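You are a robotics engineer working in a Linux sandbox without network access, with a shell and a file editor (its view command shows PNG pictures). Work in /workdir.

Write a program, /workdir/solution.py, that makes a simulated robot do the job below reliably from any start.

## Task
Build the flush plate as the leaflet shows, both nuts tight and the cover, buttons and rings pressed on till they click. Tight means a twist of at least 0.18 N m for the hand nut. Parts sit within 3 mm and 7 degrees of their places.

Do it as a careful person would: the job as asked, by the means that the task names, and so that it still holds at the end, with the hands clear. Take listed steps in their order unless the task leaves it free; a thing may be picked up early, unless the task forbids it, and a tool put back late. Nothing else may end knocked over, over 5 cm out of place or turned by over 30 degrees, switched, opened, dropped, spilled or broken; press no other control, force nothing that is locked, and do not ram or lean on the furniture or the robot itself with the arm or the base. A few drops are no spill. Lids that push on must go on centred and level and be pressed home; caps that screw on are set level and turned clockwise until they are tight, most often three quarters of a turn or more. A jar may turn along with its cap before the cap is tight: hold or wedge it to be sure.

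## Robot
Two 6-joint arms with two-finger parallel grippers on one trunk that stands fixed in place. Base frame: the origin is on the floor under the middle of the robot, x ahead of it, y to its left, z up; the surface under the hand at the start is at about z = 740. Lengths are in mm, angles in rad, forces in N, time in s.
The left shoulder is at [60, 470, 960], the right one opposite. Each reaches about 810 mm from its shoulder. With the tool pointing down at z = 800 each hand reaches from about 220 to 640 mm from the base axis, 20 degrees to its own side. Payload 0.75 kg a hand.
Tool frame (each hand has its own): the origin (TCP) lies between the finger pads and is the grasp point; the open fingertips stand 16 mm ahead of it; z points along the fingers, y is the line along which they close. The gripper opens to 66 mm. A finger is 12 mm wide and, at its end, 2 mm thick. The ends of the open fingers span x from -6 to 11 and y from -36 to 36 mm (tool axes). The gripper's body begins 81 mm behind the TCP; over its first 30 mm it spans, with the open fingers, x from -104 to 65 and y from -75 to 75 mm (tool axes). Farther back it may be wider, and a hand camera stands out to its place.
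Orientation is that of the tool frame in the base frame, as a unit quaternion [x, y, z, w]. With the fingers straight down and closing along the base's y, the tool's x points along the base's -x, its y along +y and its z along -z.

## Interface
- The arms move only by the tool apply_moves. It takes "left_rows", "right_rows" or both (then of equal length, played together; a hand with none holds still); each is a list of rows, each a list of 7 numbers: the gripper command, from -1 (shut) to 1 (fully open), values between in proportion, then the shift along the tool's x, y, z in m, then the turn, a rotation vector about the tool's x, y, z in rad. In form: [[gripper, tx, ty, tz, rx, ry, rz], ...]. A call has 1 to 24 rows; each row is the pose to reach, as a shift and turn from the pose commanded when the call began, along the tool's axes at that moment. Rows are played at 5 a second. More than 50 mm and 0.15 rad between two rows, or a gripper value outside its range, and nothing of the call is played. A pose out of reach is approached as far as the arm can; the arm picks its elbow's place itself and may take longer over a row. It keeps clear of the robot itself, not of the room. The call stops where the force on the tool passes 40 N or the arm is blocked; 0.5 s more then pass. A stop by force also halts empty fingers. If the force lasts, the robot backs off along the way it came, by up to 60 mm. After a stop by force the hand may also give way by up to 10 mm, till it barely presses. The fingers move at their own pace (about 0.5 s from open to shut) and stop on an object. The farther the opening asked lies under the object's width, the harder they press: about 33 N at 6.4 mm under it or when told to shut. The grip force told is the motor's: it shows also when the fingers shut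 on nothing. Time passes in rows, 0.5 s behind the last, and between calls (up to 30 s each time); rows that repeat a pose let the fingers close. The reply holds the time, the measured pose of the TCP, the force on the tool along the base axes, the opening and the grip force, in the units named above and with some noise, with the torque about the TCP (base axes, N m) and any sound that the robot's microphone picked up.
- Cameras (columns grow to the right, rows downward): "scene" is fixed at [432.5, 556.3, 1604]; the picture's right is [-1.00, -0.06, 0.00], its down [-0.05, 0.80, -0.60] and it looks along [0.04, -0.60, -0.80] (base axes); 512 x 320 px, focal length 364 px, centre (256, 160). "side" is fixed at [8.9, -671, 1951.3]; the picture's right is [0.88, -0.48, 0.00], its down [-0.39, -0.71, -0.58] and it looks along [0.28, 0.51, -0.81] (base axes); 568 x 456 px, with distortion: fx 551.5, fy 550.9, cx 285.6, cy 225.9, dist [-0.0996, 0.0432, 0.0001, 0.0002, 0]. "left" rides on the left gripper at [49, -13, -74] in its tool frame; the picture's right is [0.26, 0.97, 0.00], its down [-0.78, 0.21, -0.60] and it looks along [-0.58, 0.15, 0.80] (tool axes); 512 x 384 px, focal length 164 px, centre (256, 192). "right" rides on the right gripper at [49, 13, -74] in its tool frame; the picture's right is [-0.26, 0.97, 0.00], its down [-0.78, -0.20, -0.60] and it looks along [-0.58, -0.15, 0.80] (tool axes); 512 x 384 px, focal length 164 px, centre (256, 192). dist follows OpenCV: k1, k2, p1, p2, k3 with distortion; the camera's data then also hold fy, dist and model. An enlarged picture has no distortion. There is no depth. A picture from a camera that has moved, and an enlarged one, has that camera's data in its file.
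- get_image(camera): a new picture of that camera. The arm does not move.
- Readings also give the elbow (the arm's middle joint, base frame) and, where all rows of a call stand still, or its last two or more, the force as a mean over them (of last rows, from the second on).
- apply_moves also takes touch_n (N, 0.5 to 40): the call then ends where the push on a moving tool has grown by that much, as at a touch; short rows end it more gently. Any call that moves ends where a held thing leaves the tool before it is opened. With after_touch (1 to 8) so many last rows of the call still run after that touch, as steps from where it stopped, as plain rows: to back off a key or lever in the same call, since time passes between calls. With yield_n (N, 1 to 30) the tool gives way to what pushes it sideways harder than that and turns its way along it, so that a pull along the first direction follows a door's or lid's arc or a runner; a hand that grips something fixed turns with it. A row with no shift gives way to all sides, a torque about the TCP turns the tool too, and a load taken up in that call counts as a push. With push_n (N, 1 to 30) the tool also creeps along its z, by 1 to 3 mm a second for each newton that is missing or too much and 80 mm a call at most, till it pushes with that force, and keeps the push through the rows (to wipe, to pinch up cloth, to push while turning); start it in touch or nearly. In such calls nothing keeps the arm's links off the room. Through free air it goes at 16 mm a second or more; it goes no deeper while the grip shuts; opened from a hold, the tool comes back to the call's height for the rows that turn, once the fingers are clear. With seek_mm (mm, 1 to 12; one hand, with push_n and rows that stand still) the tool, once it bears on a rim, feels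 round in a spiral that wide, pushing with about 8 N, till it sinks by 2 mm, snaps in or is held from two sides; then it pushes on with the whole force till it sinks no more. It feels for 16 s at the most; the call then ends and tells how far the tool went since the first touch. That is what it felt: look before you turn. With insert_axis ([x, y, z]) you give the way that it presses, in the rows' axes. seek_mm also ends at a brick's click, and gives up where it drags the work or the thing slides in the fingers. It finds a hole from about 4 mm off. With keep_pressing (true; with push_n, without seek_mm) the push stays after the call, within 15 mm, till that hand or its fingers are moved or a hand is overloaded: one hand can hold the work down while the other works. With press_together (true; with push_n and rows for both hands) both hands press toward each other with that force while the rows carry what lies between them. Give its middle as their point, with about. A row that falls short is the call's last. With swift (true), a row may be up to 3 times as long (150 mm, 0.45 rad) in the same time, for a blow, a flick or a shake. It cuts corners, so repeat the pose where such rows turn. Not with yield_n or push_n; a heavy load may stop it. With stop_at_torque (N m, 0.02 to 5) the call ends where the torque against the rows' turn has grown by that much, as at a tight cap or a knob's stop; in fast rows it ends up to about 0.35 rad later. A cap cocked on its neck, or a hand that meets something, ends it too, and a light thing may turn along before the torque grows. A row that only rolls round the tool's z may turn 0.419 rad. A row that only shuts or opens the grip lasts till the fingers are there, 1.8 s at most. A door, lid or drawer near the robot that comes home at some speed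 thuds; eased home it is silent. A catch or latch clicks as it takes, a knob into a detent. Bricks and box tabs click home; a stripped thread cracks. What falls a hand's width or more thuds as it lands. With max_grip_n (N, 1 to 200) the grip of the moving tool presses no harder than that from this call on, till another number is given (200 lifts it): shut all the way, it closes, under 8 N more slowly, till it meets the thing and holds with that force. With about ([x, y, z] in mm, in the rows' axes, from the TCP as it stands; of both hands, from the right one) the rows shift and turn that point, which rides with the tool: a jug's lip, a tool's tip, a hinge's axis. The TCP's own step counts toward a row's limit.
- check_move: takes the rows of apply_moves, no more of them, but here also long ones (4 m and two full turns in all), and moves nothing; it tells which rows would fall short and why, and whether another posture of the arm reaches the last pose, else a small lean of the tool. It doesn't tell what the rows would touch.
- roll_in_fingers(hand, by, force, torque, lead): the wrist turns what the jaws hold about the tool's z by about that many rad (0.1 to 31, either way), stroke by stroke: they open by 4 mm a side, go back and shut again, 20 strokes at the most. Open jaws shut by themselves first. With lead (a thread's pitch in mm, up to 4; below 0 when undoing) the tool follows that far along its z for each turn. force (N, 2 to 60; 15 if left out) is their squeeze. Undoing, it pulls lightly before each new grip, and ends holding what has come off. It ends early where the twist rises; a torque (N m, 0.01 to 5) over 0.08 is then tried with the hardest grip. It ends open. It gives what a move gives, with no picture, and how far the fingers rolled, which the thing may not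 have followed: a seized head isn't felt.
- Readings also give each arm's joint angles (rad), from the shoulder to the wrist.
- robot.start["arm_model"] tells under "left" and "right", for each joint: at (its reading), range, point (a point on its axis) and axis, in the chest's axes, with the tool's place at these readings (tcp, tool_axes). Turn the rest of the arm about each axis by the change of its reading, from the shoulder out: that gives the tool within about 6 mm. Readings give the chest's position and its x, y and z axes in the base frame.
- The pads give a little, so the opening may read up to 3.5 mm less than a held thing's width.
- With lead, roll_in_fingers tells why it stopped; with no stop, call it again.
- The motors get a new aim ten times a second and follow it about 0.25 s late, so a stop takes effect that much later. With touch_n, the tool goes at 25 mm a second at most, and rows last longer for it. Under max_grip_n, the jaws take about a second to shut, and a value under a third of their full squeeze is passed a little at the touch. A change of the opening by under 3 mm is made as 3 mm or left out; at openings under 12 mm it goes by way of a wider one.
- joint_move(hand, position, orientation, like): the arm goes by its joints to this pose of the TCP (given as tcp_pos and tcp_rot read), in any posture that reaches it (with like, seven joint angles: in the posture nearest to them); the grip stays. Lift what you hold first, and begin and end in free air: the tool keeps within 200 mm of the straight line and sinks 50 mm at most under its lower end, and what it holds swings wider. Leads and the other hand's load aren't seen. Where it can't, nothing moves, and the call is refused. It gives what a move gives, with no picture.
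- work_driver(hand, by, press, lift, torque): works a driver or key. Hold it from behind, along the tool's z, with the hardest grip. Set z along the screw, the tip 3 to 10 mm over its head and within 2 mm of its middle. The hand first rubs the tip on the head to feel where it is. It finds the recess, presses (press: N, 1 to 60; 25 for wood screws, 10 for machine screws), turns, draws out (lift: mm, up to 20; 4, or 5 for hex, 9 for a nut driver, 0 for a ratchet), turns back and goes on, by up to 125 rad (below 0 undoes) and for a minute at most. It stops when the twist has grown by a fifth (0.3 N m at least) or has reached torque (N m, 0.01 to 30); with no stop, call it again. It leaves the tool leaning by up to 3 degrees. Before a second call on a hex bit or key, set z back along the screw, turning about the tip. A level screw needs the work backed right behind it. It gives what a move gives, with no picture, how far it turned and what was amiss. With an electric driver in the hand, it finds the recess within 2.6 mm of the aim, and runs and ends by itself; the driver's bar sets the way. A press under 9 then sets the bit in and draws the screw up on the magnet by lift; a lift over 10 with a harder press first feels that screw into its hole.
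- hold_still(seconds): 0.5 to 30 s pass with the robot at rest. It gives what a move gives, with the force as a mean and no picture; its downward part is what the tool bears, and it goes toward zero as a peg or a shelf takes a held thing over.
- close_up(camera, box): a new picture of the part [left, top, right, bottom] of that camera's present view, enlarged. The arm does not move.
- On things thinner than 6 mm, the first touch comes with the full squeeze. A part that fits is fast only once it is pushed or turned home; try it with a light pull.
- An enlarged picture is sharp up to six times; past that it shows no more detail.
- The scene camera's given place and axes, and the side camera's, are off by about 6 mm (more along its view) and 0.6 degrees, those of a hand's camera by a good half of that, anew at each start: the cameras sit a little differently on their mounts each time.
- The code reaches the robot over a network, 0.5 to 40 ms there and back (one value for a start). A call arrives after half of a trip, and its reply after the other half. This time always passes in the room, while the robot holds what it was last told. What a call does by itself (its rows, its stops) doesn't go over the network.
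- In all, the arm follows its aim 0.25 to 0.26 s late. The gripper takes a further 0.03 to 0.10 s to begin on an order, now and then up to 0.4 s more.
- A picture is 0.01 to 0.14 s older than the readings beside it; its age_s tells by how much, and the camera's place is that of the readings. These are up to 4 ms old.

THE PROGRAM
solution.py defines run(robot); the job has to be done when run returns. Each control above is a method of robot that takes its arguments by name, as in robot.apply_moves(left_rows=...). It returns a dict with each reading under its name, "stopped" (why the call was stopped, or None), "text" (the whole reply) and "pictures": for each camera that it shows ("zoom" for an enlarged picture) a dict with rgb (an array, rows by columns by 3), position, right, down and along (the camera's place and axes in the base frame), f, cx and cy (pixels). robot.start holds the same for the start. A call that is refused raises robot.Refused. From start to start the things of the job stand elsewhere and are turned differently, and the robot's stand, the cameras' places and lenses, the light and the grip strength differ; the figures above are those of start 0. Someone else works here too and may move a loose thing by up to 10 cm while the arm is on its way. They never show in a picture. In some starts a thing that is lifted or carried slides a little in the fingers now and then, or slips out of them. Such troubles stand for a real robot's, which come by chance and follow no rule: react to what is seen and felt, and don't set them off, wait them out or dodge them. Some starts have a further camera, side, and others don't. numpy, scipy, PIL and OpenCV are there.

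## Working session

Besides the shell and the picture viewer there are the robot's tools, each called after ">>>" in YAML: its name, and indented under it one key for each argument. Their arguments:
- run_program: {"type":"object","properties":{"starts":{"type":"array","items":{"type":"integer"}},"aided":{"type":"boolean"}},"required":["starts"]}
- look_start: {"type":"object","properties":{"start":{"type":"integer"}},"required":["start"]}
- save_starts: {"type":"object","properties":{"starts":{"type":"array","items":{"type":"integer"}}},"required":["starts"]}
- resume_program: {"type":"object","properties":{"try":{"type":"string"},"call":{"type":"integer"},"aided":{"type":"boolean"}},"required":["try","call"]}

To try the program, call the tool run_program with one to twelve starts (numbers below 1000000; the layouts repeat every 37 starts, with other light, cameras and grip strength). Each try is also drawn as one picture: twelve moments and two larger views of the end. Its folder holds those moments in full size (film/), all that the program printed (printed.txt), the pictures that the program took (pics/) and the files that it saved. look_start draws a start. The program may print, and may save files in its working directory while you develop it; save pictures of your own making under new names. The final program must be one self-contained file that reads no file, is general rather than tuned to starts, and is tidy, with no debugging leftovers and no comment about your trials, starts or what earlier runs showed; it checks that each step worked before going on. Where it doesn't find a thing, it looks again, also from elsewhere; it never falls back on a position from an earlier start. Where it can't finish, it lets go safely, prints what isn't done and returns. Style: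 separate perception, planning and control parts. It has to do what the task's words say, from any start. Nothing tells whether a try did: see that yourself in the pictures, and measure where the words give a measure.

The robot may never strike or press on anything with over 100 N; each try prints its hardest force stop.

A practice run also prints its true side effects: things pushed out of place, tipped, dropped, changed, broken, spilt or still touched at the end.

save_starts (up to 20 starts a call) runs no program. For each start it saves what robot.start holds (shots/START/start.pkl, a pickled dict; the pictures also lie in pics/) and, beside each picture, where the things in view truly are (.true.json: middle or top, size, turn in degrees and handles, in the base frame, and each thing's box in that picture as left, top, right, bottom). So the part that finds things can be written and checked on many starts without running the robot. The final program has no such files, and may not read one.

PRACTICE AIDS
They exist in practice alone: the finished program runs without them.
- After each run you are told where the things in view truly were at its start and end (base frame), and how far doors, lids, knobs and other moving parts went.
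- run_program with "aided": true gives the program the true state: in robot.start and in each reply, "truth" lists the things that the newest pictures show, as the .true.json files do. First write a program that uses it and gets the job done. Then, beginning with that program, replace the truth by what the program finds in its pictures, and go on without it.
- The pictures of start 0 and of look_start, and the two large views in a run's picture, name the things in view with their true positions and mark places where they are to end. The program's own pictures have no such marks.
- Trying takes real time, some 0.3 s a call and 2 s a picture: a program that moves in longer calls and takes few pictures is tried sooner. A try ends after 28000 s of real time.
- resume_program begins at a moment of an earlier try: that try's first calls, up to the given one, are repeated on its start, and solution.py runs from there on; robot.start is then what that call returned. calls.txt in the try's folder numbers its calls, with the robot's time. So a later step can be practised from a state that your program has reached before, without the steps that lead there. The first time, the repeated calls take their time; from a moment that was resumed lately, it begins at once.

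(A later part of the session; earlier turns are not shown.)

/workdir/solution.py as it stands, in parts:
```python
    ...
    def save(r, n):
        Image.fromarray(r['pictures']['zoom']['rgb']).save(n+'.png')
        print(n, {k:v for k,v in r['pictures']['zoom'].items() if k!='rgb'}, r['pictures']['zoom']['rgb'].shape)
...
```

View /tmp/a.png

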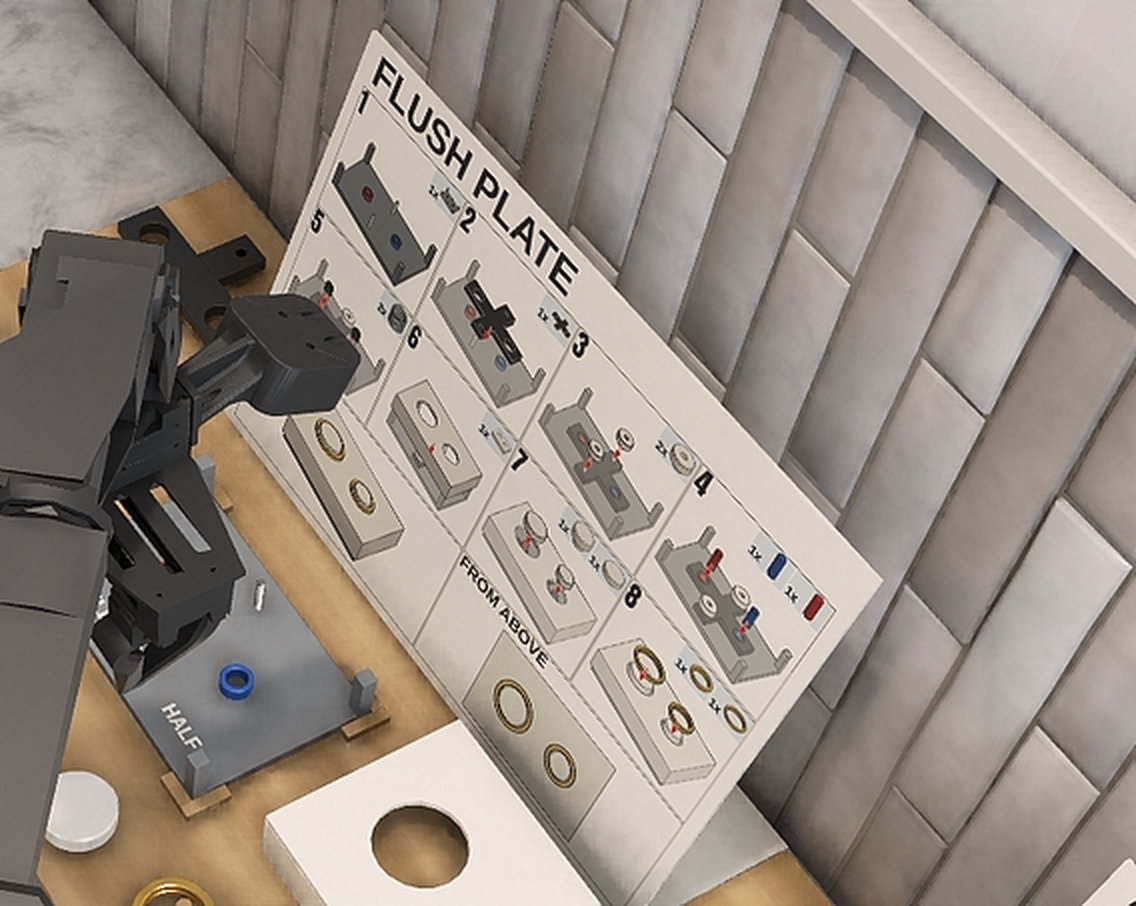

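View /tmp/b.png

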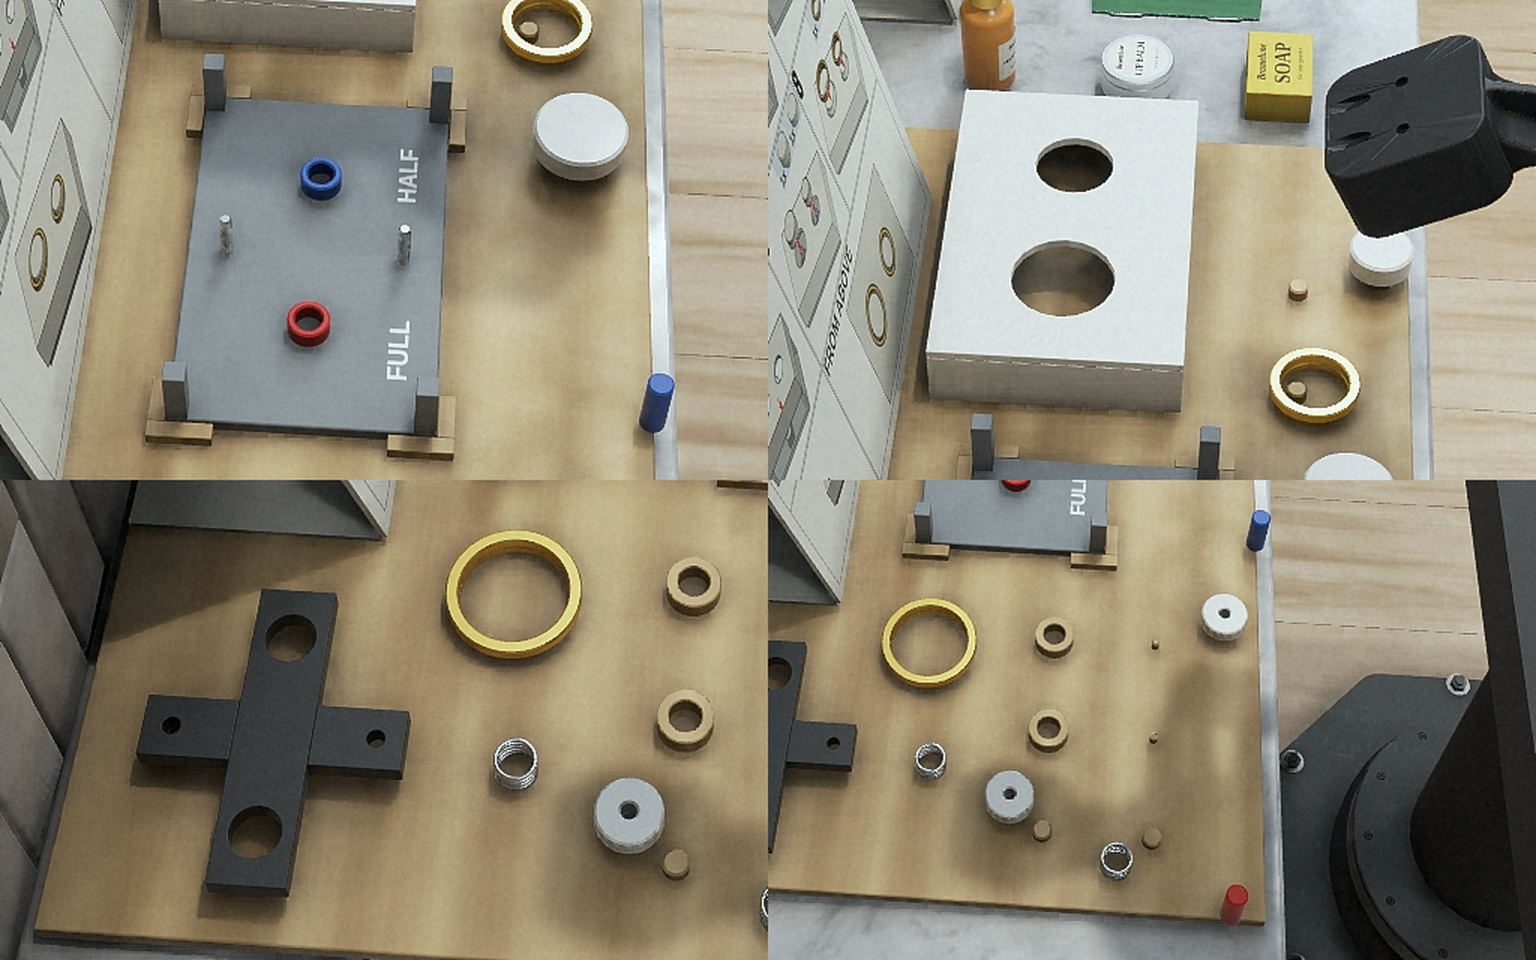

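```bash
cd /workdir; python3 -c "
import pickle, json, numpy as np
from PIL import Image
W=Image.new('RGB',(512*3,320*4))
for s in range(12):
    d=pickle.load(open(f'shots/{s}/start.pkl','rb'))
    W.paste(Image.fromarray(d['pictures']['scene']['rgb']),((s%3)*512,(s//3)*320))
    p=d['pictures']['scene']
    print(s, list(d['pictures']), p['position'], p['along'], p['f'], p['rgb'].shape, d['left_tcp_pos'], d['right_tcp_pos'], d['chest position'])
    T={}
    for c in d['pictures']:
        t=json.load(open(f'shots/{s}/pics/000_{c}.true.json'))
        for o in (t if isinstance(t,list) else t['things']):
            T[(o['name'],tuple(o['centre']))]=o
    for k,o in sorted(T.items()): print('    ',o['name'],o['centre'],o['size'],o['yaw'],o['tilt'])
W.save('/tmp/a.png')
"; cat shots/0/pics/000_scene.true.json | head -c 600
```

```text
0 ['scene', 'right', 'left', 'side'] [ 432.5  556.3 1604. ] [ 0.0386 -0.602  -0.7976] 364.2 (320, 512, 3) [274.3, 89.9, 1072.7] [305.9, -176.9, 1088.3] [0.0, 0.1, 959.9]
     back plate [472.0, -35.0, 769.0] [188.0, 122.0, 41.0] -90.0 0
     blue push rod [313.0, 41.0, 766.0] [12.0, 12.0, 34.0] 135.0 0
     cover plate [496.0, -269.0, 767.0] [196.0, 130.0, 37.0] -90.0 0
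     cross brace [607.0, 205.0, 764.0] [128.0, 108.0, 10.0] -90.0 0
     flush plate board [502.0, -45.0, 749.0] [660.0, 380.0, 19.0] -90.0 0
     flush plate leaflet [633.0, -105.0, 897.0] [420.0, 115.0, 296.0] -90.0 0
     guest soap [385.0, -430.0, 751.0] [54.0, 38.0, 22.0] -90.0 0
     hand nut [335.0, 102.0, 757.0] [27.0, 27.0, 17.0] -98.0 0
     hand nut [460.0, 227.0, 757.0] [27.0, 27.0, 17.0] 3.0 0
     large flush button [347.0, -109.0, 761.0] [46.0, 46.0, 24.0] 161.0 0
     large trim ring [517.0, 130.0, 754.0] [58.0, 58.0, 11.0] -90.0 0
     red push rod [332.0, 282.0, 766.0] [12.0, 12.0, 34.0] 106.0 0
     return spring [397.0, 259.0, 756.0] [18.0, 18.0, 14.0] -23.0 0
     return spring [508.0, 207.0, 756.0] [18.0, 18.0, 14.0] 100.0 0
     small flush button [329.0, -274.0, 761.0] [34.0, 34.0, 24.0] 102.0 0
     small trim ring [363.0, -188.0, 754.0] [46.0, 46.0, 11.0] 165.0 0
1 ['scene', 'right', 'left', 'side'] [-299.   699.6 1769.6] [ 0.5526 -0.4826 -0.6796] 439.6 (320, 512, 3) [454.8, 285.7, 983.7] [387.6, -151.4, 958.4] [-0.1, -0.0, 959.9]
     blue push rod [328.0, 66.0, 766.0] [12.0, 12.0, 34.0] 12.0 0
     cover plate [496.0, -169.0, 767.0] [196.0, 130.0, 37.0] -90.0 0
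     cross brace [607.0, 305.0, 764.0] [128.0, 108.0, 10.0] -90.0 0
     flush plate leaflet [634.0, -5.0, 897.0] [420.0, 115.0, 296.0] -90.0 0
     guest soap [385.0, -330.0, 751.0] [54.0, 38.0, 22.0] -90.0 0
     hand lotion [555.0, -330.0, 776.0] [31.0, 31.0, 72.0] -90.0 0
     hand nut [321.0, 227.0, 757.0] [27.0, 27.0, 17.0] -119.0 0
     hand nut [322.0, 313.0, 757.0] [27.0, 27.0, 17.0] 12.0 0
     large flush button [328.0, -33.0, 761.0] [46.0, 46.0, 24.0] -28.0 0
     large trim ring [448.0, 331.0, 754.0] [58.0, 58.0, 11.0] 88.0 0
     lip balm tin [468.0, -330.0, 750.0] [43.0, 43.0, 20.0] -90.0 0
     red push rod [397.0, 347.0, 766.0] [12.0, 12.0, 34.0] -174.0 0
     return spring [316.0, 132.0, 756.0] [18.0, 18.0, 14.0] -144.0 0
     return spring [402.0, 204.0, 756.0] [18.0, 18.0, 14.0] -54.0 0
     small flush button [374.0, 114.0, 761.0] [34.0, 34.0, 24.0] -88.0 0
     small trim ring [344.0, -174.0, 754.0] [46.0, 46.0, 11.0] 57.0 0
2 ['scene', 'right', 'left', 'side'] [ 249.5  778.2 1453.5] [ 0.2158 -0.6851 -0.6958] 439.6 (320, 512, 3) [401.5, 248.3, 1032.0] [340.1, -91.3, 1032.3] [0.0, -0.1, 960.0]
     back plate [422.0, 65.0, 769.0] [188.0, 122.0, 41.0] -90.0 0
     blue push rod [290.0, 172.0, 766.0] [12.0, 12.0, 34.0] 70.0 0
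     cover plate [446.0, -169.0, 767.0] [196.0, 130.0, 37.0] -90.0 0
     cross brace [557.0, 305.0, 764.0] [128.0, 108.0, 10.0] -90.0 0
     flush plate board [452.0, 55.0, 749.0] [660.0, 380.0, 19.0] -90.0 0
     flush plate leaflet [584.0, -5.0, 897.0] [420.0, 115.0, 296.0] -90.0 0
     guest soap [335.0, -330.0, 751.0] [54.0, 38.0, 22.0] -90.0 0
     hand nut [314.0, 58.0, 757.0] [27.0, 27.0, 17.0] 149.0 0
     hand nut [465.0, 336.0, 757.0] [27.0, 27.0, 17.0] -150.0 0
     large flush button [291.0, -56.0, 761.0] [46.0, 46.0, 24.0] 25.0 0
     large trim ring [467.0, 230.0, 754.0] [58.0, 58.0, 11.0] -90.0 0
     red push rod [402.0, 263.0, 766.0] [12.0, 12.0, 34.0] 59.0 0
     return spring [270.0, 229.0, 756.0] [18.0, 18.0, 14.0] -177.0 0
     return spring [451.0, 286.0, 756.0] [18.0, 18.0, 14.0] 155.0 0
     small flush button [322.0, -158.0, 761.0] [34.0, 34.0, 24.0] -90.0 0
     small trim ring [281.0, -255.0, 754.0] [46.0, 46.0, 11.0] -47.0 0
3 ['scene', 'right', 'left', 'side'] [ 468.3  552.4 1523.8] [-0.1495 -0.6423 -0.7517] 352.4 (320, 512, 3) [278.3, 77.5, 1077.6] [313.2, -162.9, 1064.0] [-0.0, 0.1, 960.0]
     back plate [422.0, -85.0, 769.0] [188.0, 122.0, 41.0] -90.0 0
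     blue push rod [436.0, 199.0, 766.0] [12.0, 12.0, 34.0] 131.0 0
     cover plate [446.0, -319.0, 767.0] [196.0, 130.0, 37.0] -90.0 0
     cross brace [557.0, 155.0, 764.0] [128.0, 108.0, 10.0] -90.0 0
     flush plate board [452.0, -95.0, 749.0] [660.0, 380.0, 19.0] -90.0 0
     flush plate leaflet [583.0, -155.0, 897.0] [420.0, 115.0, 296.0] -90.0 0
     guest soap [335.0, -480.0, 751.0] [54.0, 38.0, 22.0] -90.0 0
     hand nut [289.0, 142.0, 757.0] [27.0, 27.0, 17.0] 135.0 0
     hand nut [296.0, -28.0, 757.0] [27.0, 27.0, 17.0] -73.0 0
     large flush button [322.0, -235.0, 761.0] [46.0, 46.0, 24.0] -90.0 0
     large trim ring [431.0, 66.0, 754.0] [58.0, 58.0, 11.0] -148.0 0
     red push rod [315.0, -174.0, 766.0] [12.0, 12.0, 34.0] 48.0 0
     return spring [290.0, 234.0, 756.0] [18.0, 18.0, 14.0] 98.0 0
     return spring [296.0, 46.0, 756.0] [18.0, 18.0, 14.0] 87.0 0
     small flush button [339.0, -295.0, 761.0] [34.0, 34.0, 24.0] -117.0 0
     small trim ring [299.0, -399.0, 754.0] [46.0, 46.0, 11.0] -141.0 0
4 ['scene', 'right', 'left', 'side'] [ 417.1 -672.5 1476.8] [-0.0041  0.7421 -0.6703] 392.1 (320, 512, 3) [400.9, 212.7, 996.0] [344.5, -74.4, 1032.5] [-0.1, -0.0, 960.0]
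     back plate [522.0, 65.0, 769.0] [188.0, 122.0, 41.0] -90.0 0
     blue push rod [370.0, 131.0, 766.0] [12.0, 12.0, 34.0] -127.0 0
     cover plate [546.0, -169.0, 767.0] [196.0, 130.0, 37.0] -90.0 0
     cross brace [657.0, 305.0, 764.0] [128.0, 108.0, 10.0] -90.0 0
     flush plate board [552.0, 55.0, 749.0] [660.0, 380.0, 19.0] -90.0 0
     flush plate leaflet [684.0, -5.0, 897.0] [420.0, 115.0, 296.0] -90.0 0
     guest soap [435.0, -330.0, 751.0] [54.0, 38.0, 22.0] -90.0 0
     hand nut [368.0, 304.0, 757.0] [27.0, 27.0, 17.0] -179.0 0
     hand nut [410.0, 155.0, 757.0] [27.0, 27.0, 17.0] 141.0 0
     large flush button [408.0, 60.0, 761.0] [46.0, 46.0, 24.0] 150.0 0
     large trim ring [550.0, 258.0, 754.0] [58.0, 58.0, 11.0] -70.0 0
     red push rod [373.0, -18.0, 766.0] [12.0, 12.0, 34.0] 80.0 0
     return spring [365.0, 255.0, 756.0] [18.0, 18.0, 14.0] -89.0 0
     return spring [488.0, 251.0, 756.0] [18.0, 18.0, 14.0] 142.0 0
     small flush button [421.0, -17.0, 761.0] [34.0, 34.0, 24.0] -96.0 0
     small trim ring [383.0, -231.0, 754.0] [46.0, 46.0, 11.0] -139.0 0
5 ['scene', 'right', 'left', 'side'] [ 321.6  758.7 1491.6] [ 0.0429 -0.7099 -0.703 ] 358.2 (320, 512, 3) [347.5, 232.4, 1074.7] [339.4, -95.8, 1041.4] [-0.1, 0.0, 960.1]
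     back plate [472.0, 65.0, 769.0] [188.0, 122.0, 41.0] -90.0 0
     blue push rod [319.0, 224.0, 766.0] [12.0, 12.0, 34.0] 79.0 0
     cover plate [496.0, -169.0, 767.0] [196.0, 130.0, 37.0] -90.0 0
     cross brace [607.0, 305.0, 764.0] [128.0, 108.0, 10.0] -90.0 0
     flush plate board [502.0, 55.0, 749.0] [660.0, 380.0, 19.0] -90.0 0
     flush plate leaflet [634.0, -5.0, 897.0] [420.0, 115.0, 296.0] -90.0 0
     guest soap [385.0, -330.0, 751.0] [54.0, 38.0, 22.0] -90.0 0
     hand nut [357.0, 105.0, 757.0] [27.0, 27.0, 17.0] -11.0 0
     hand nut [483.0, 295.0, 757.0] [27.0, 27.0, 17.0] -178.0 0
     large flush button [331.0, -25.0, 761.0] [46.0, 46.0, 24.0] 92.0 0
     large trim ring [343.0, 372.0, 754.0] [58.0, 58.0, 11.0] -59.0 0
     red push rod [387.0, 266.0, 766.0] [12.0, 12.0, 34.0] 129.0 0
     return spring [370.0, 152.0, 756.0] [18.0, 18.0, 14.0] 63.0 0
     return spring [479.0, 349.0, 756.0] [18.0, 18.0, 14.0] -148.0 0
     small flush button [327.0, -318.0, 752.0] [34.0, 34.0, 24.0] -68.0 0
     small trim ring [326.0, -217.0, 754.0] [46.0, 46.0, 11.0] -103.0 0
6 ['scene', 'right', 'left', 'side'] [ 436.7  672.2 1524.5] [ 0.0807 -0.6912 -0.7181] 390.6 (320, 512, 3) [330.7, 122.4, 990.7] [328.0, -128.9, 1016.2] [0.2, 0.1, 960.1]
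     back plate [472.0, 15.0, 769.0] [188.0, 122.0, 41.0] -90.0 0
     blue push rod [352.0, 35.0, 766.0] [12.0, 12.0, 34.0] -9.0 0
     cover plate [496.0, -219.0, 767.0] [196.0, 130.0, 37.0] -90.0 0
     cross brace [607.0, 255.0, 764.0] [128.0, 108.0, 10.0] -90.0 0
     flush plate board [502.0, 5.0, 749.0] [660.0, 380.0, 19.0] -90.0 0
     flush plate leaflet [634.0, -55.0, 897.0] [420.0, 115.0, 296.0] -90.0 0
     guest soap [385.0, -380.0, 751.0] [54.0, 38.0, 22.0] -90.0 0
     hand nut [476.0, 256.0, 757.0] [27.0, 27.0, 17.0] 4.0 0
     hand nut [517.0, 270.0, 757.0] [27.0, 27.0, 17.0] -91.0 0
     large flush button [344.0, -87.0, 761.0] [46.0, 46.0, 24.0] -8.0 0
     large trim ring [332.0, 143.0, 754.0] [58.0, 58.0, 11.0] 99.0 0
     red push rod [313.0, 49.0, 766.0] [12.0, 12.0, 34.0] 58.0 0
     return spring [366.0, 282.0, 756.0] [18.0, 18.0, 14.0] -24.0 0
     return spring [385.0, 78.0, 756.0] [18.0, 18.0, 14.0] -31.0 0
     small flush button [320.0, -193.0, 761.0] [34.0, 34.0, 24.0] -84.0 0
     small trim ring [326.0, -306.0, 754.0] [46.0, 46.0, 11.0] 118.0 0
7 ['scene', 'right', 'left', 'side'] [ 652.9  565.8 1558.9] [-0.2521 -0.5521 -0.7948] 328.1 (320, 512, 3) [334.3, 113.9, 994.6] [272.3, -94.3, 1058.1] [0.1, -0.0, 959.9]
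     back plate [572.0, -35.0, 769.0] [188.0, 122.0, 41.0] -90.0 0
     blue push rod [463.0, 278.0, 766.0] [12.0, 12.0, 34.0] -68.0 0
     cover plate [596.0, -269.0, 767.0] [196.0, 130.0, 37.0] -90.0 0
     cross brace [707.0, 205.0, 764.0] [128.0, 108.0, 10.0] -90.0 0
     flush plate board [602.0, -45.0, 749.0] [660.0, 380.0, 19.0] -90.0 0
     hand nut [430.0, 133.0, 757.0] [27.0, 27.0, 17.0] 51.0 0
     hand nut [624.0, 257.0, 757.0] [27.0, 27.0, 17.0] 177.0 0
     large flush button [454.0, -138.0, 761.0] [46.0, 46.0, 24.0] 3.0 0
     large trim ring [617.0, 130.0, 754.0] [58.0, 58.0, 11.0] -90.0 0
     red push rod [431.0, 13.0, 766.0] [12.0, 12.0, 34.0] 33.0 0
     return spring [422.0, 195.0, 756.0] [18.0, 18.0, 14.0] -107.0 0
     return spring [481.0, 182.0, 756.0] [18.0, 18.0, 14.0] 104.0 0
     small flush button [472.0, -258.0, 761.0] [34.0, 34.0, 24.0] -90.0 0
     small trim ring [472.0, -331.0, 754.0] [46.0, 46.0, 11.0] -90.0 0
8 ['scene', 'right', 'left', 'side'] [ 504.8 -616.8 1407.7] [-0.2095  0.755  -0.6213] 392.4 (320, 512, 3) [398.4, 320.8, 993.3] [285.2, -44.6, 1049.9] [-0.1, 0.1, 960.2]
     back plate [422.0, 115.0, 769.0] [188.0, 122.0, 41.0] -90.0 0
     blue push rod [482.0, 392.0, 766.0] [12.0, 12.0, 34.0] 169.0 0
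     cover plate [446.0, -119.0, 767.0] [196.0, 130.0, 37.0] -90.0 0
     cross brace [557.0, 355.0, 764.0] [128.0, 108.0, 10.0] -90.0 0
     flush plate board [452.0, 105.0, 749.0] [660.0, 380.0, 19.0] -90.0 0
     flush plate leaflet [584.0, 45.0, 897.0] [420.0, 115.0, 296.0] -90.0 0
     guest soap [335.0, -280.0, 751.0] [54.0, 38.0, 22.0] -90.0 0
     hand nut [275.0, 443.0, 752.0] [27.0, 27.0, 17.0] 137.0 57
     hand nut [317.0, 134.0, 757.0] [27.0, 27.0, 17.0] -17.0 0
     large flush button [308.0, 2.0, 761.0] [46.0, 46.0, 24.0] -78.0 0
     large trim ring [452.0, 324.0, 754.0] [58.0, 58.0, 11.0] 155.0 0
     red push rod [491.0, 230.0, 766.0] [12.0, 12.0, 34.0] 32.0 0
     return spring [287.0, 249.0, 756.0] [18.0, 18.0, 14.0] -124.0 0
     return spring [330.0, 312.0, 756.0] [18.0, 18.0, 14.0] -109.0 0
     small flush button [291.0, -120.0, 761.0] [34.0, 34.0, 24.0] -126.0 0
     small trim ring [302.0, -206.0, 754.0] [46.0, 46.0, 11.0] -142.0 0
9 ['scene', 'right', 'left', 'side'] [ 150.6 -754.7 1439.1] [ 0.3303  0.7002 -0.6329] 376.6 (320, 512, 3) [336.3, 105.5, 986.2] [328.0, -129.9, 1016.9] [-0.1, 0.1, 959.9]
     back plate [472.0, -35.0, 769.0] [188.0, 122.0, 41.0] -90.0 0
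     blue push rod [474.0, 181.0, 766.0] [12.0, 12.0, 34.0] -139.0 0
     cover plate [496.0, -269.0, 767.0] [196.0, 130.0, 37.0] -90.0 0
     cross brace [607.0, 205.0, 764.0] [128.0, 108.0, 10.0] -90.0 0
     flush plate board [502.0, -45.0, 749.0] [660.0, 380.0, 19.0] -90.0 0
     flush plate leaflet [633.0, -105.0, 897.0] [420.0, 115.0, 296.0] -90.0 0
     guest soap [385.0, -430.0, 751.0] [54.0, 38.0, 22.0] -90.0 0
     hand nut [348.0, -94.0, 757.0] [27.0, 27.0, 17.0] -153.0 0
     hand nut [514.0, 203.0, 757.0] [27.0, 27.0, 17.0] -33.0 0
     large flush button [344.0, -185.0, 761.0] [46.0, 46.0, 24.0] 170.0 0
     large trim ring [337.0, 4.0, 754.0] [58.0, 58.0, 11.0] 60.0 0
     red push rod [381.0, 153.0, 766.0] [12.0, 12.0, 34.0] 36.0 0
     return spring [324.0, 144.0, 756.0] [18.0, 18.0, 14.0] 75.0 0
     return spring [545.0, 96.0, 756.0] [18.0, 18.0, 14.0] 123.0 0
     small flush button [372.0, -258.0, 761.0] [34.0, 34.0, 24.0] -90.0 0
     small trim ring [334.0, -331.0, 754.0] [46.0, 46.0, 11.0] -111.0 0
10 ['scene', 'right', 'left', 'side'] [ 167.6 -736.9 1389.2] [ 0.327   0.7588 -0.5633] 430.9 (320, 512, 3) [267.5, 109.7, 1066.0] [336.5, -104.1, 1020.5] [0.0, 0.2, 960.0]
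     back plate [472.0, 15.0, 769.0] [188.0, 122.0, 41.0] -90.0 0
     blue push rod [356.0, 211.0, 766.0] [12.0, 12.0, 34.0] -173.0 0
     cover plate [496.0, -219.0, 767.0] [196.0, 130.0, 37.0] -90.0 0
     cross brace [607.0, 255.0, 764.0] [128.0, 108.0, 10.0] -90.0 0
     flush plate board [502.0, 5.0, 749.0] [660.0, 380.0, 19.0] -90.0 0
     flush plate leaflet [634.0, -55.0, 897.0] [420.0, 115.0, 296.0] -90.0 0
     guest soap [385.0, -380.0, 751.0] [54.0, 38.0, 22.0] -90.0 0
     hand nut [322.0, 91.0, 757.0] [27.0, 27.0, 17.0] -36.0 0
     hand nut [337.0, 166.0, 757.0] [27.0, 27.0, 17.0] 95.0 0
     large flush button [344.0, -113.0, 761.0] [46.0, 46.0, 24.0] -22.0 0
     large trim ring [517.0, 180.0, 754.0] [58.0, 58.0, 11.0] -90.0 0
     red push rod [384.0, 130.0, 766.0] [12.0, 12.0, 34.0] 140.0 0
     return spring [444.0, 142.0, 756.0] [18.0, 18.0, 14.0] -75.0 0
     return spring [521.0, 315.0, 756.0] [18.0, 18.0, 14.0] -78.0 0
     small flush button [337.0, -187.0, 761.0] [34.0, 34.0, 24.0] -50.0 0
     small trim ring [348.0, -11.0, 754.0] [46.0, 46.0, 11.0] -115.0 0
11 ['scene', 'right', 'left', 'side'] [ 418.  -563.1 1554.3] [-0.0755  0.6457 -0.7598] 367.3 (320, 512, 3) [338.4, 245.5, 1062.9] [283.5, -51.0, 1052.1] [0.0, 0.1, 960.1]
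     back plate [422.0, 65.0, 769.0] [188.0, 122.0, 41.0] -90.0 0
     blue push rod [407.0, 316.0, 766.0] [12.0, 12.0, 34.0] -49.0 0
     cover plate [446.0, -169.0, 767.0] [196.0, 130.0, 37.0] -90.0 0
     cross brace [557.0, 305.0, 764.0] [128.0, 108.0, 10.0] -90.0 0
     flush plate board [452.0, 55.0, 749.0] [660.0, 380.0, 19.0] -90.0 0
     flush plate leaflet [584.0, -5.0, 897.0] [420.0, 115.0, 296.0] -90.0 0
     guest soap [335.0, -330.0, 751.0] [54.0, 38.0, 22.0] -90.0 0
     hand nut [343.0, 358.0, 757.0] [27.0, 27.0, 17.0] -46.0 0
     hand nut [440.0, 359.0, 757.0] [27.0, 27.0, 17.0] 14.0 0
     large flush button [315.0, -7.0, 761.0] [46.0, 46.0, 24.0] 167.0 0
     large trim ring [467.0, 230.0, 754.0] [58.0, 58.0, 11.0] -90.0 0
     red push rod [465.0, 279.0, 766.0] [12.0, 12.0, 34.0] 2.0 0
     return spring [330.0, 90.0, 756.0] [18.0, 18.0, 14.0] -14.0 0
     return spring [480.0, 377.0, 756.0] [18.0, 18.0, 14.0] -104.0 0
     small flush button [289.0, -90.0, 761.0] [34.0, 34.0, 24.0] -101.0 0
     small trim ring [291.0, -226.0, 754.0] [46.0, 46.0, 11.0] 82.0 0
{"time_s": 0.0, "things": [{"name": "cross brace", "centre": [607.0, 205.0, 764.0], "size": [128.0, 108.0, 10.0], "yaw": -90.0, "tilt": 0, "foot_top_z": [759.0, 769.0], "box": [169, 223, 214, 275]}, {"name": "red push rod", "centre": [332.0, 282.0, 766.0], "size": [12.0, 12.0, 34.0], "yaw": 106.0, "tilt": 0, "foot_top_z": [749.0, 783.0], "box": [301, 282, 308, 292]}, {"name": "return spring", "centre": [508.0, 207.0, 756.0], "size": [18.0, 18.0, 14.0], "yaw": 100.0, "tilt": 0, "foot_top_z": [749.0, 763.0], "box": [228, 248, 236, 257]}, {"name": "blue push rod", "centre": [313.0, 41.0, 766.0], 
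```

View /tmp/a.png

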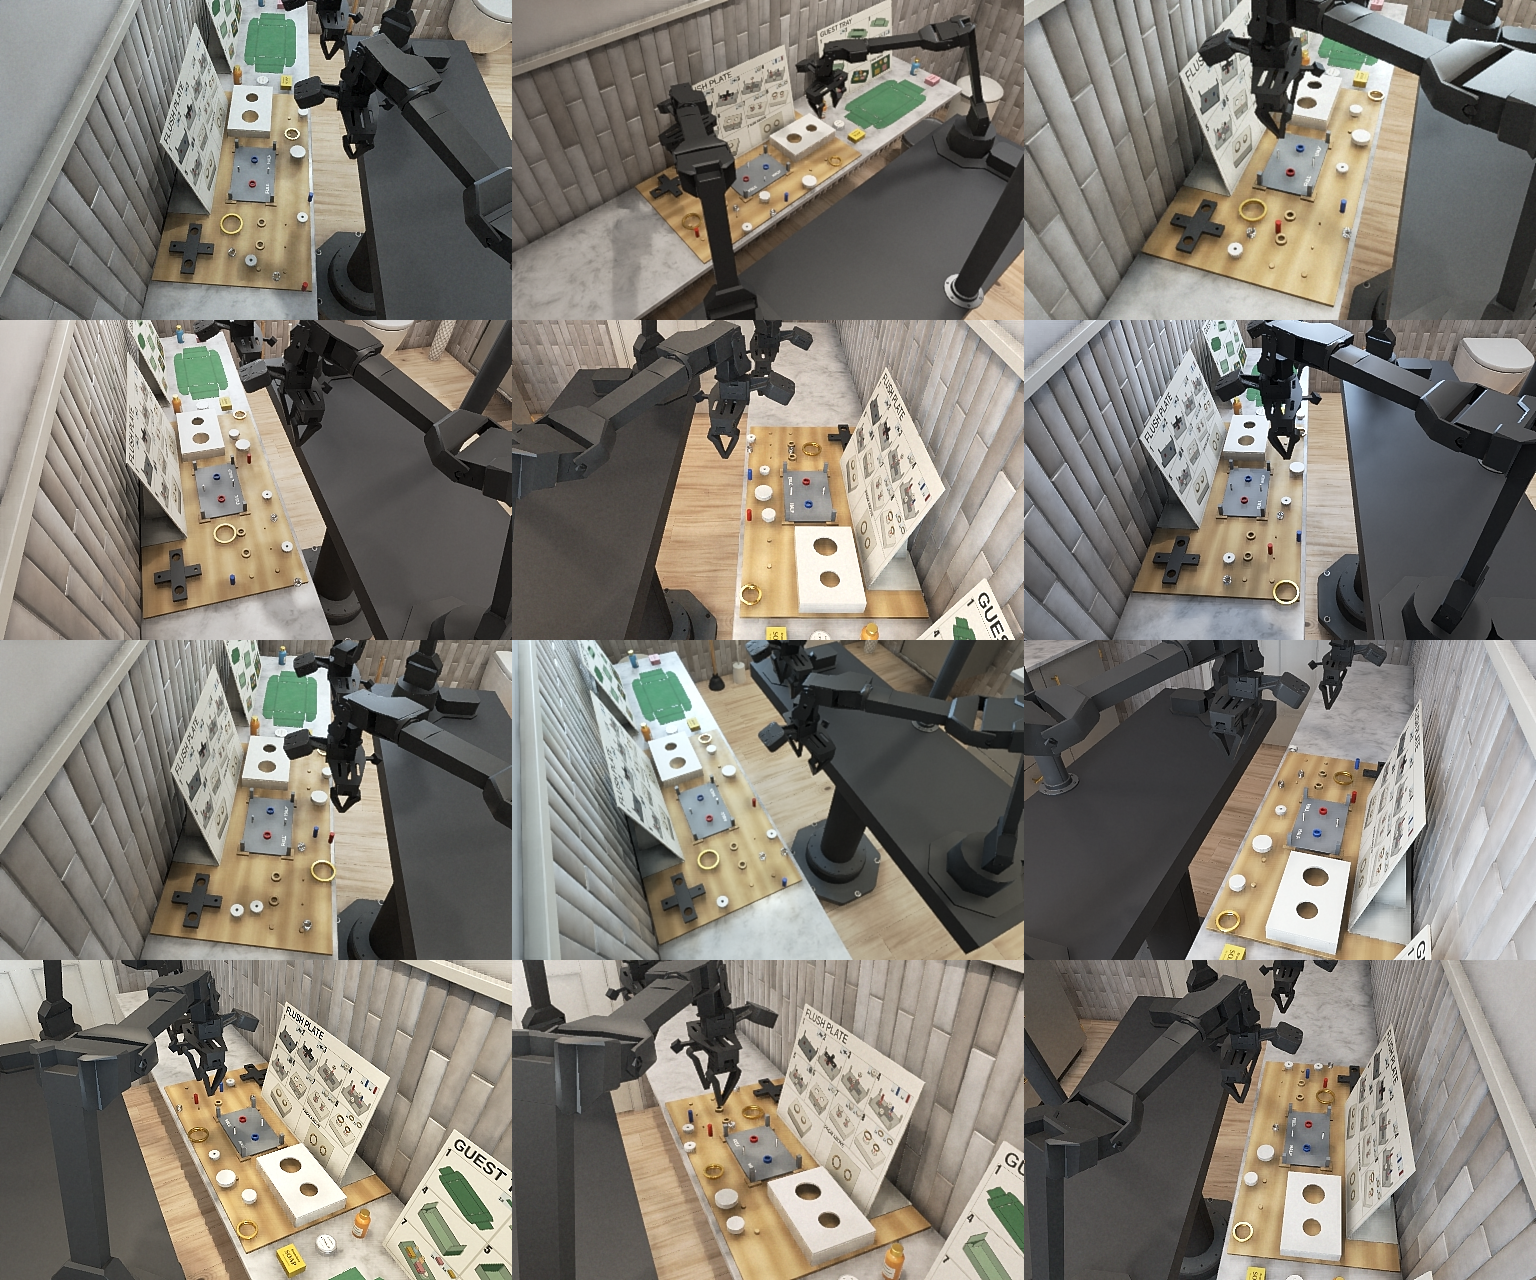

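```bash
cd /workdir; cat > solution.py <<'EOF'
import numpy as np, pickle, os, sys
from PIL import Image
def run(robot):
    print(os.getcwd(), os.listdir('.'), os.path.exists('/workdir/shots'), os.cpu_count())
    out=[]
    for y in range(30,230,48):
        for x in range(250,430,80):
            r=robot.close_up(camera='scene', box=[x,y,x+85,y+53])
            out.append(r['pictures']['zoom'])
    pickle.dump(out,open('zooms.pkl','wb'))
    print(r['text'])
EOF
```

```text
(no output)
```

>>> run_program:
  starts: [10]

```text
start 10: the program ran to its end; ended at 1 s after 15 calls; force stops 0; side effects: none; picture: runs/003_start10/film.png
truly, at the start (base frame, mm): cross brace middle [607.0, 255.0, 764.0], turned -90.0 degrees; red push rod middle [384.0, 130.0, 766.0], turned 140.0 degrees; return spring middle [444.0, 142.0, 756.0], turned -75.0 degrees; blue push rod middle [356.0, 211.0, 766.0], turned -173.0 degrees; return spring middle [521.0, 315.0, 756.0], turned -78.0 degrees; hand nut middle [337.0, 166.0, 757.0], turned 95.0 degrees; large flush button middle [344.0, -113.0, 761.0], turned -22.0 degrees; hand nut middle [322.0, 91.0, 757.0], turned -36.0 degrees; small flush button middle [337.0, -187.0, 761.0], turned -50.0 degrees; cover plate middle [496.0, -219.0, 767.0], turned -90.0 degrees; large trim ring middle [517.0, 180.0, 754.0], turned -90.0 degrees; small trim ring middle [348.0, -11.0, 754.0], turned -115.0 degrees; back plate middle [472.0, 15.0, 769.0], turned -90.0 degrees; flush plate leaflet middle [634.0, -55.0, 897.0], turned -90.0 degrees; flush plate board middle [502.0, 5.0, 749.0], turned -90.0 degrees; guest soap middle [385.0, -380.0, 751.0], turned -90.0 degrees
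truly, at the end (base frame, mm): cross brace middle [607.0, 255.0, 764.0], turned -90.0 degrees; red push rod middle [384.0, 130.0, 766.0], turned 140.0 degrees; return spring middle [444.0, 142.0, 756.0], turned -75.0 degrees; blue push rod middle [356.0, 211.0, 766.0], turned -173.0 degrees; return spring middle [521.0, 315.0, 756.0], turned -78.0 degrees; hand nut middle [337.0, 166.0, 757.0], turned 95.0 degrees; large flush button middle [344.0, -113.0, 761.0], turned -22.0 degrees; hand nut middle [322.0, 91.0, 757.0], turned -36.0 degrees; small flush button middle [337.0, -187.0, 761.0], turned -50.0 degrees; cover plate middle [496.0, -219.0, 767.0], turned -90.0 degrees; large trim ring middle [517.0, 180.0, 754.0], turned -90.0 degrees; small trim ring middle [348.0, -11.0, 754.0], turned -115.0 degrees; back plate middle [472.0, 15.0, 769.0], turned -90.0 degrees; flush plate leaflet middle [634.0, -55.0, 897.0], turned -90.0 degrees; flush plate board middle [502.0, 5.0, 749.0], turned -90.0 degrees; guest soap middle [385.0, -380.0, 751.0], turned -90.0 degrees
/workdir/runs/003_start10 ['.link', 'solution.py', 'printed.txt', 'pics'] True 2
6.02 times; it has an f, cx and cy of its own
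```

```bash
cd /workdir; cat > /tmp/rect.py <<'EOF'
import pickle, numpy as np, cv2
Z=pickle.load(open('runs/003_start10/zooms.pkl','rb'))
# leaflet plane: bottom x=576.5,z=749; top x=~684,z=1045
P0=np.array([685.,165,1050]); U=np.array([0,-1.,0]); V=np.array([576.5-685,0,749-1050.]); V/=np.linalg.norm(V)
s=4
uu,vv=np.meshgrid(np.arange(0,440*s)/s,np.arange(0,330*s)/s)
P=P0+uu[...,None]*U+vv[...,None]*V
out=np.zeros(uu.shape+(3,),np.uint8)
for z in Z:
    d=P-z['position']; w=d@z['along']
    x=(d@z['right']/w*z['f']+z['cx']).astype('f4'); y=(d@z['down']/w*z['f']+z['cy']).astype('f4')
    im=cv2.remap(z['rgb'],x,y,cv2.INTER_CUBIC); m=(x>1)&(x<510)&(y>1)&(y<318)
    out[m]=im[m]
cv2.imwrite('/tmp/a.png',out[...,::-1])
EOF
python3 /tmp/rect.py
```

```text
(no output)
```

View /tmp/a.png

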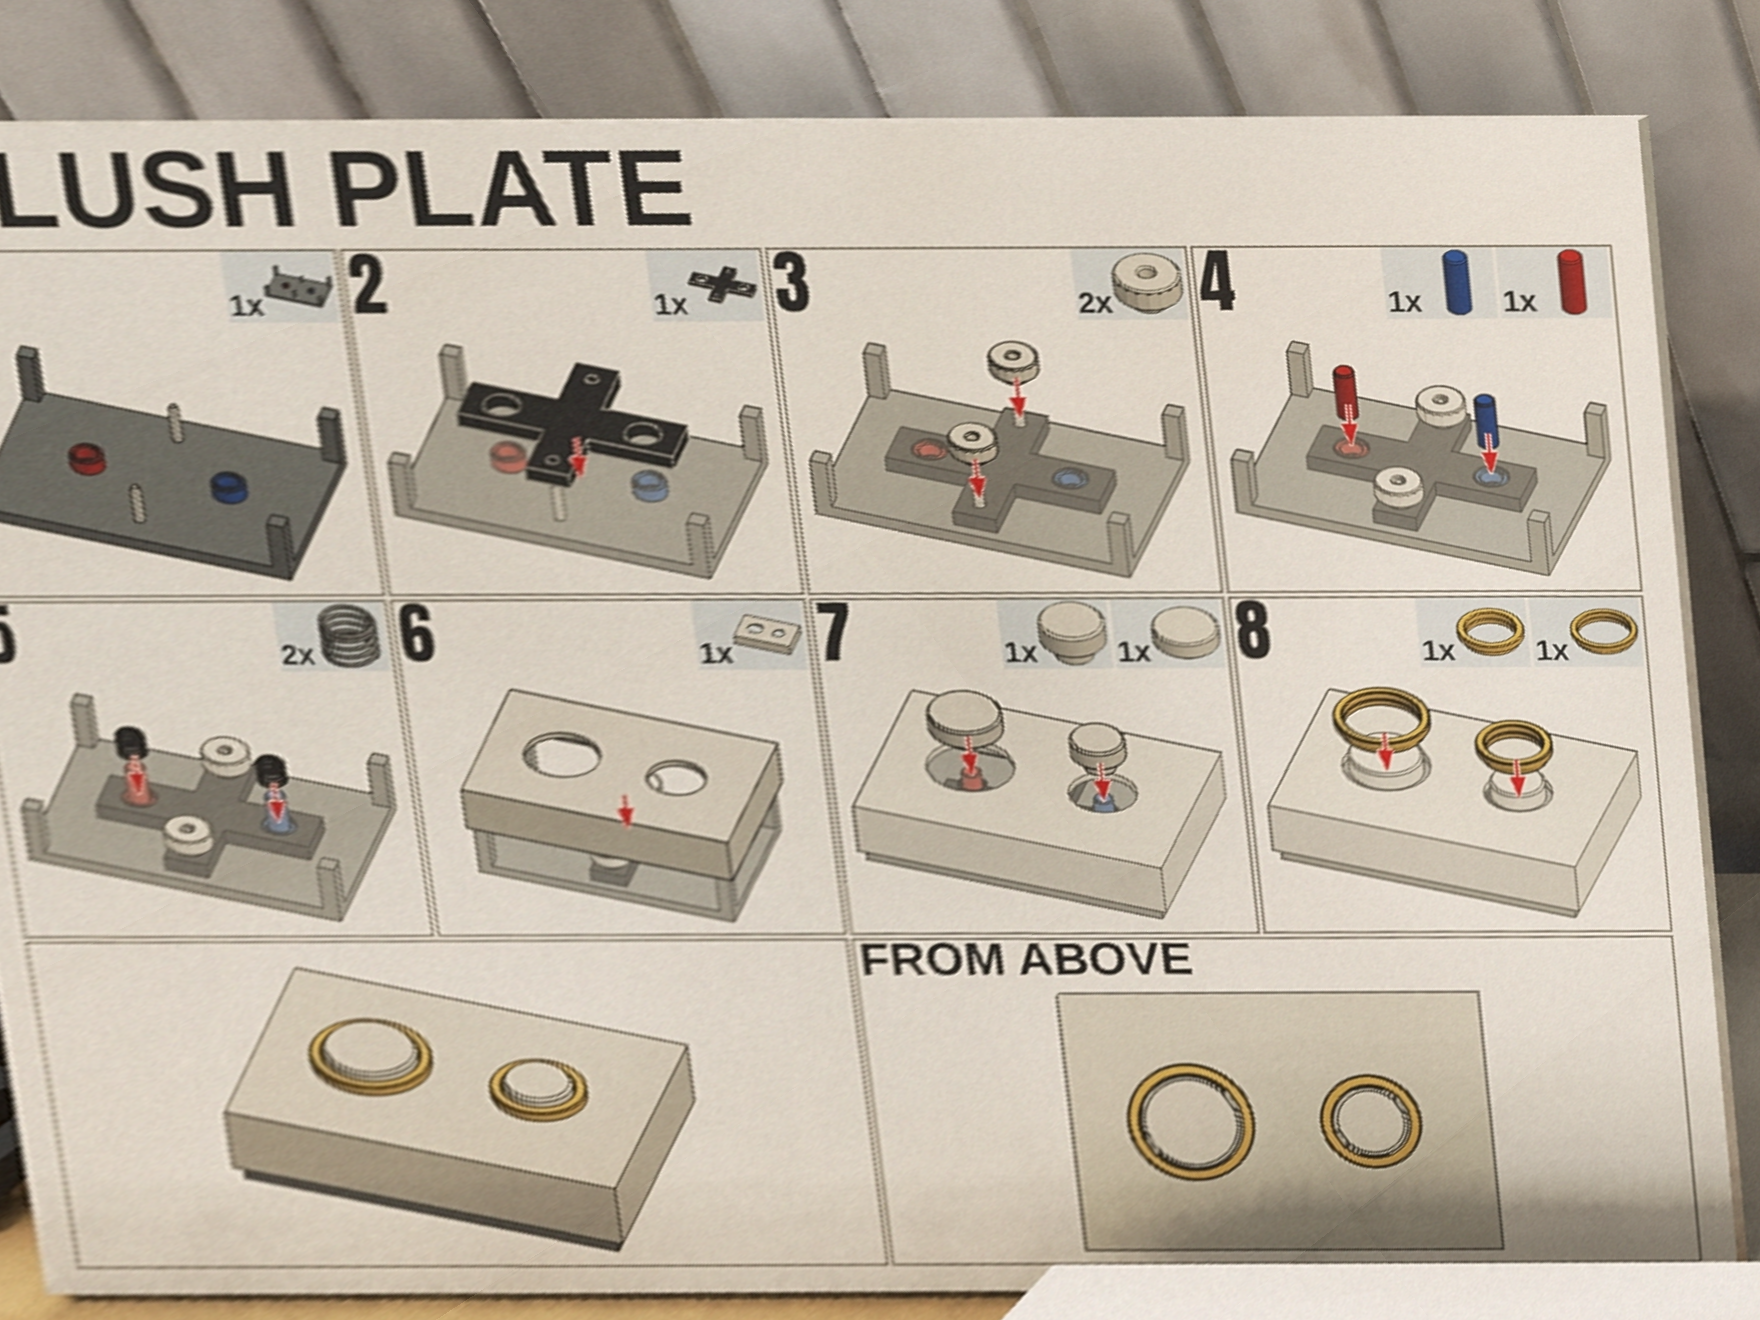

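```bash
mkdir -p /workdir/dev; cd /workdir; cat > dev/devlib.py <<'EOF'
import numpy as np, pickle, time
from scipy.spatial.transform import Rotation as Rot
class Log:
    """wraps the robot, keeps every call"""
    def __init__(s, robot, name='log.pkl'):
        s._r=robot; s.start=robot.start; s.Refused=robot.Refused; s.calls=[('start',{},robot.start,None)]; s._n=name; s.tag=None
    def __getattr__(s, k):
        f=getattr(s._r,k)
        def g(**kw):
            r=f(**kw); s.calls.append((k,kw,r,s.tag)); return r
        return g
    def save(s):
        pickle.dump(s.calls,open(s._n,'wb'))
def rv(v): return Rot.from_rotvec(v).as_matrix()
def lg(R): return Rot.from_matrix(R).as_rotvec()
def T(R,p):
    M=np.eye(4); M[:3,:3]=R; M[:3,3]=p; return M
def pose(r,h): return T(Rot.from_quat(r[h+'_tcp_rot']).as_matrix(), r[h+'_tcp_pos'])
def tool_R(azim, tilt, roll=0):
    R0=np.diag([-1.,1,-1])
    return rv([0,0,azim])@rv([0,-tilt,0])@R0@rv([0,0,roll])
def rows_to(A,B,grip,step=35,ang=0.12,hold=0):
    D=np.linalg.inv(A)@B; w=lg(D[:3,:3]); t=D[:3,3]
    n=int(max(1,np.ceil(np.linalg.norm(t)/step),np.ceil(np.linalg.norm(w)/ang)))
    rows=[[grip,*(t*k/n/1000),*(w*k/n)] for k in range(1,n+1)]
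    return [[float(x) for x in r] for r in rows+[rows[-1]]*hold]
class Kin:
    def __init__(s,start,h):
        m=start['arm_model'][h]; k=[0,1,3,4,5,6]
        s.q0=np.array(m['at'])[k]; s.P=np.array(m['point'])[k]+[0,0,960]; s.A=np.array(m['axis'])[k]; s.A/=np.linalg.norm(s.A,axis=1)[:,None]
        s.T0=T(Rot.from_matrix(np.array(m['tool_axes']).T).as_matrix(),np.array(m['tcp'])+[0,0,960]); s.k=k
    def fk(s,q,jac=False):
        M=np.eye(4); ax=[];pt=[]
        for i in range(6):
            ax.append(M[:3,:3]@s.A[i]); pt.append(M[:3,:3]@s.P[i]+M[:3,3])
            R=rv(s.A[i]*(q[i]-s.q0[i])); M=M@T(R,s.P[i]-R@s.P[i])
        M=M@s.T0
        if not jac: return M
        ax=np.array(ax);pt=np.array(pt)
        return M,np.vstack([np.cross(ax,M[:3,3]-pt).T,ax.T])
    def ik(s,M,q):
        q=np.array(q,float)
        for _ in range(50):
            F,J=s.fk(q,True); e=np.r_[M[:3,3]-F[:3,3],lg(M[:3,:3]@F[:3,:3].T)]
            d=np.linalg.solve(J,e); q+=d*min(1,0.3/max(abs(d).max(),1e-9))
            if abs(d).max()<1e-7: break
        return q
EOF
cat > solution.py <<'EOF'
import sys; sys.path.insert(0,'/workdir/dev')
from devlib import *
np.set_printoptions(precision=2,suppress=True,linewidth=200)
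def run(robot):
    R=Log(robot); h='left'
    K=Kin(robot.start,h)
    C=pose(robot.start,h)
    def go(B,tag='',grip=1,hold=0,**kw):
        nonlocal C
        t0=time.time()
        R.tag=(tag,B.copy())
        r=R.apply_moves(**{h+'_rows':rows_to(C,B,grip,hold=hold,**kw)}); C=B
        M=pose(r,h); q=np.array(r[h+'_joint angles'])[K.k]
        qc=K.ik(C,q); qm=K.ik(M,q)
        print(tag,'t',r['clock'],'rt %.1f'%(time.time()-t0),r['stopped'],'dp',M[:3,3]-C[:3,3],'dr',np.degrees(lg(M[:3,:3]@C[:3,:3].T)),'dq mrad',1000*(qm-qc),'fk',K.fk(q)[:3,3]-M[:3,3],'F',r[h+'_force'],list(r.get('pictures',{})))
        return r
    az=np.arctan2(65-470,422-60)
    r=go(T(tool_R(az,0.35),[400,90,900]),'a'); print(r['text'])
    r=go(C,'same'); r=go(C,'same')
    R.get_image(camera='left')
    r=go(T(tool_R(az,0.35),[422,65,840]),'b')
    R.get_image(camera='left'); R.get_image(camera='scene')
    for ax in range(3):
        for d in [1,1,1,1,2,2,4,-1,-1,-1,-1,-2,-2,-4]:
            B=C.copy(); B[ax,3]+=d; go(B,'ax%d %d'%(ax,d))
    t0=time.time(); r=R.get_image(camera='left'); print(time.time()-t0, r['text'])
    t0=time.time(); r=R.close_up(camera='left',box=[156,50,356,200]); print(time.time()-t0, r['text'], r.keys())
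    go(C,'grip',grip=-0.2,hold=3); R.get_image(camera='left')
    go(C,'grip',grip=-1,hold=3); R.get_image(camera='left');R.close_up(camera='scene',box=[230,90,400,200])
    R.save()
EOF
```

```text
(no output)
```

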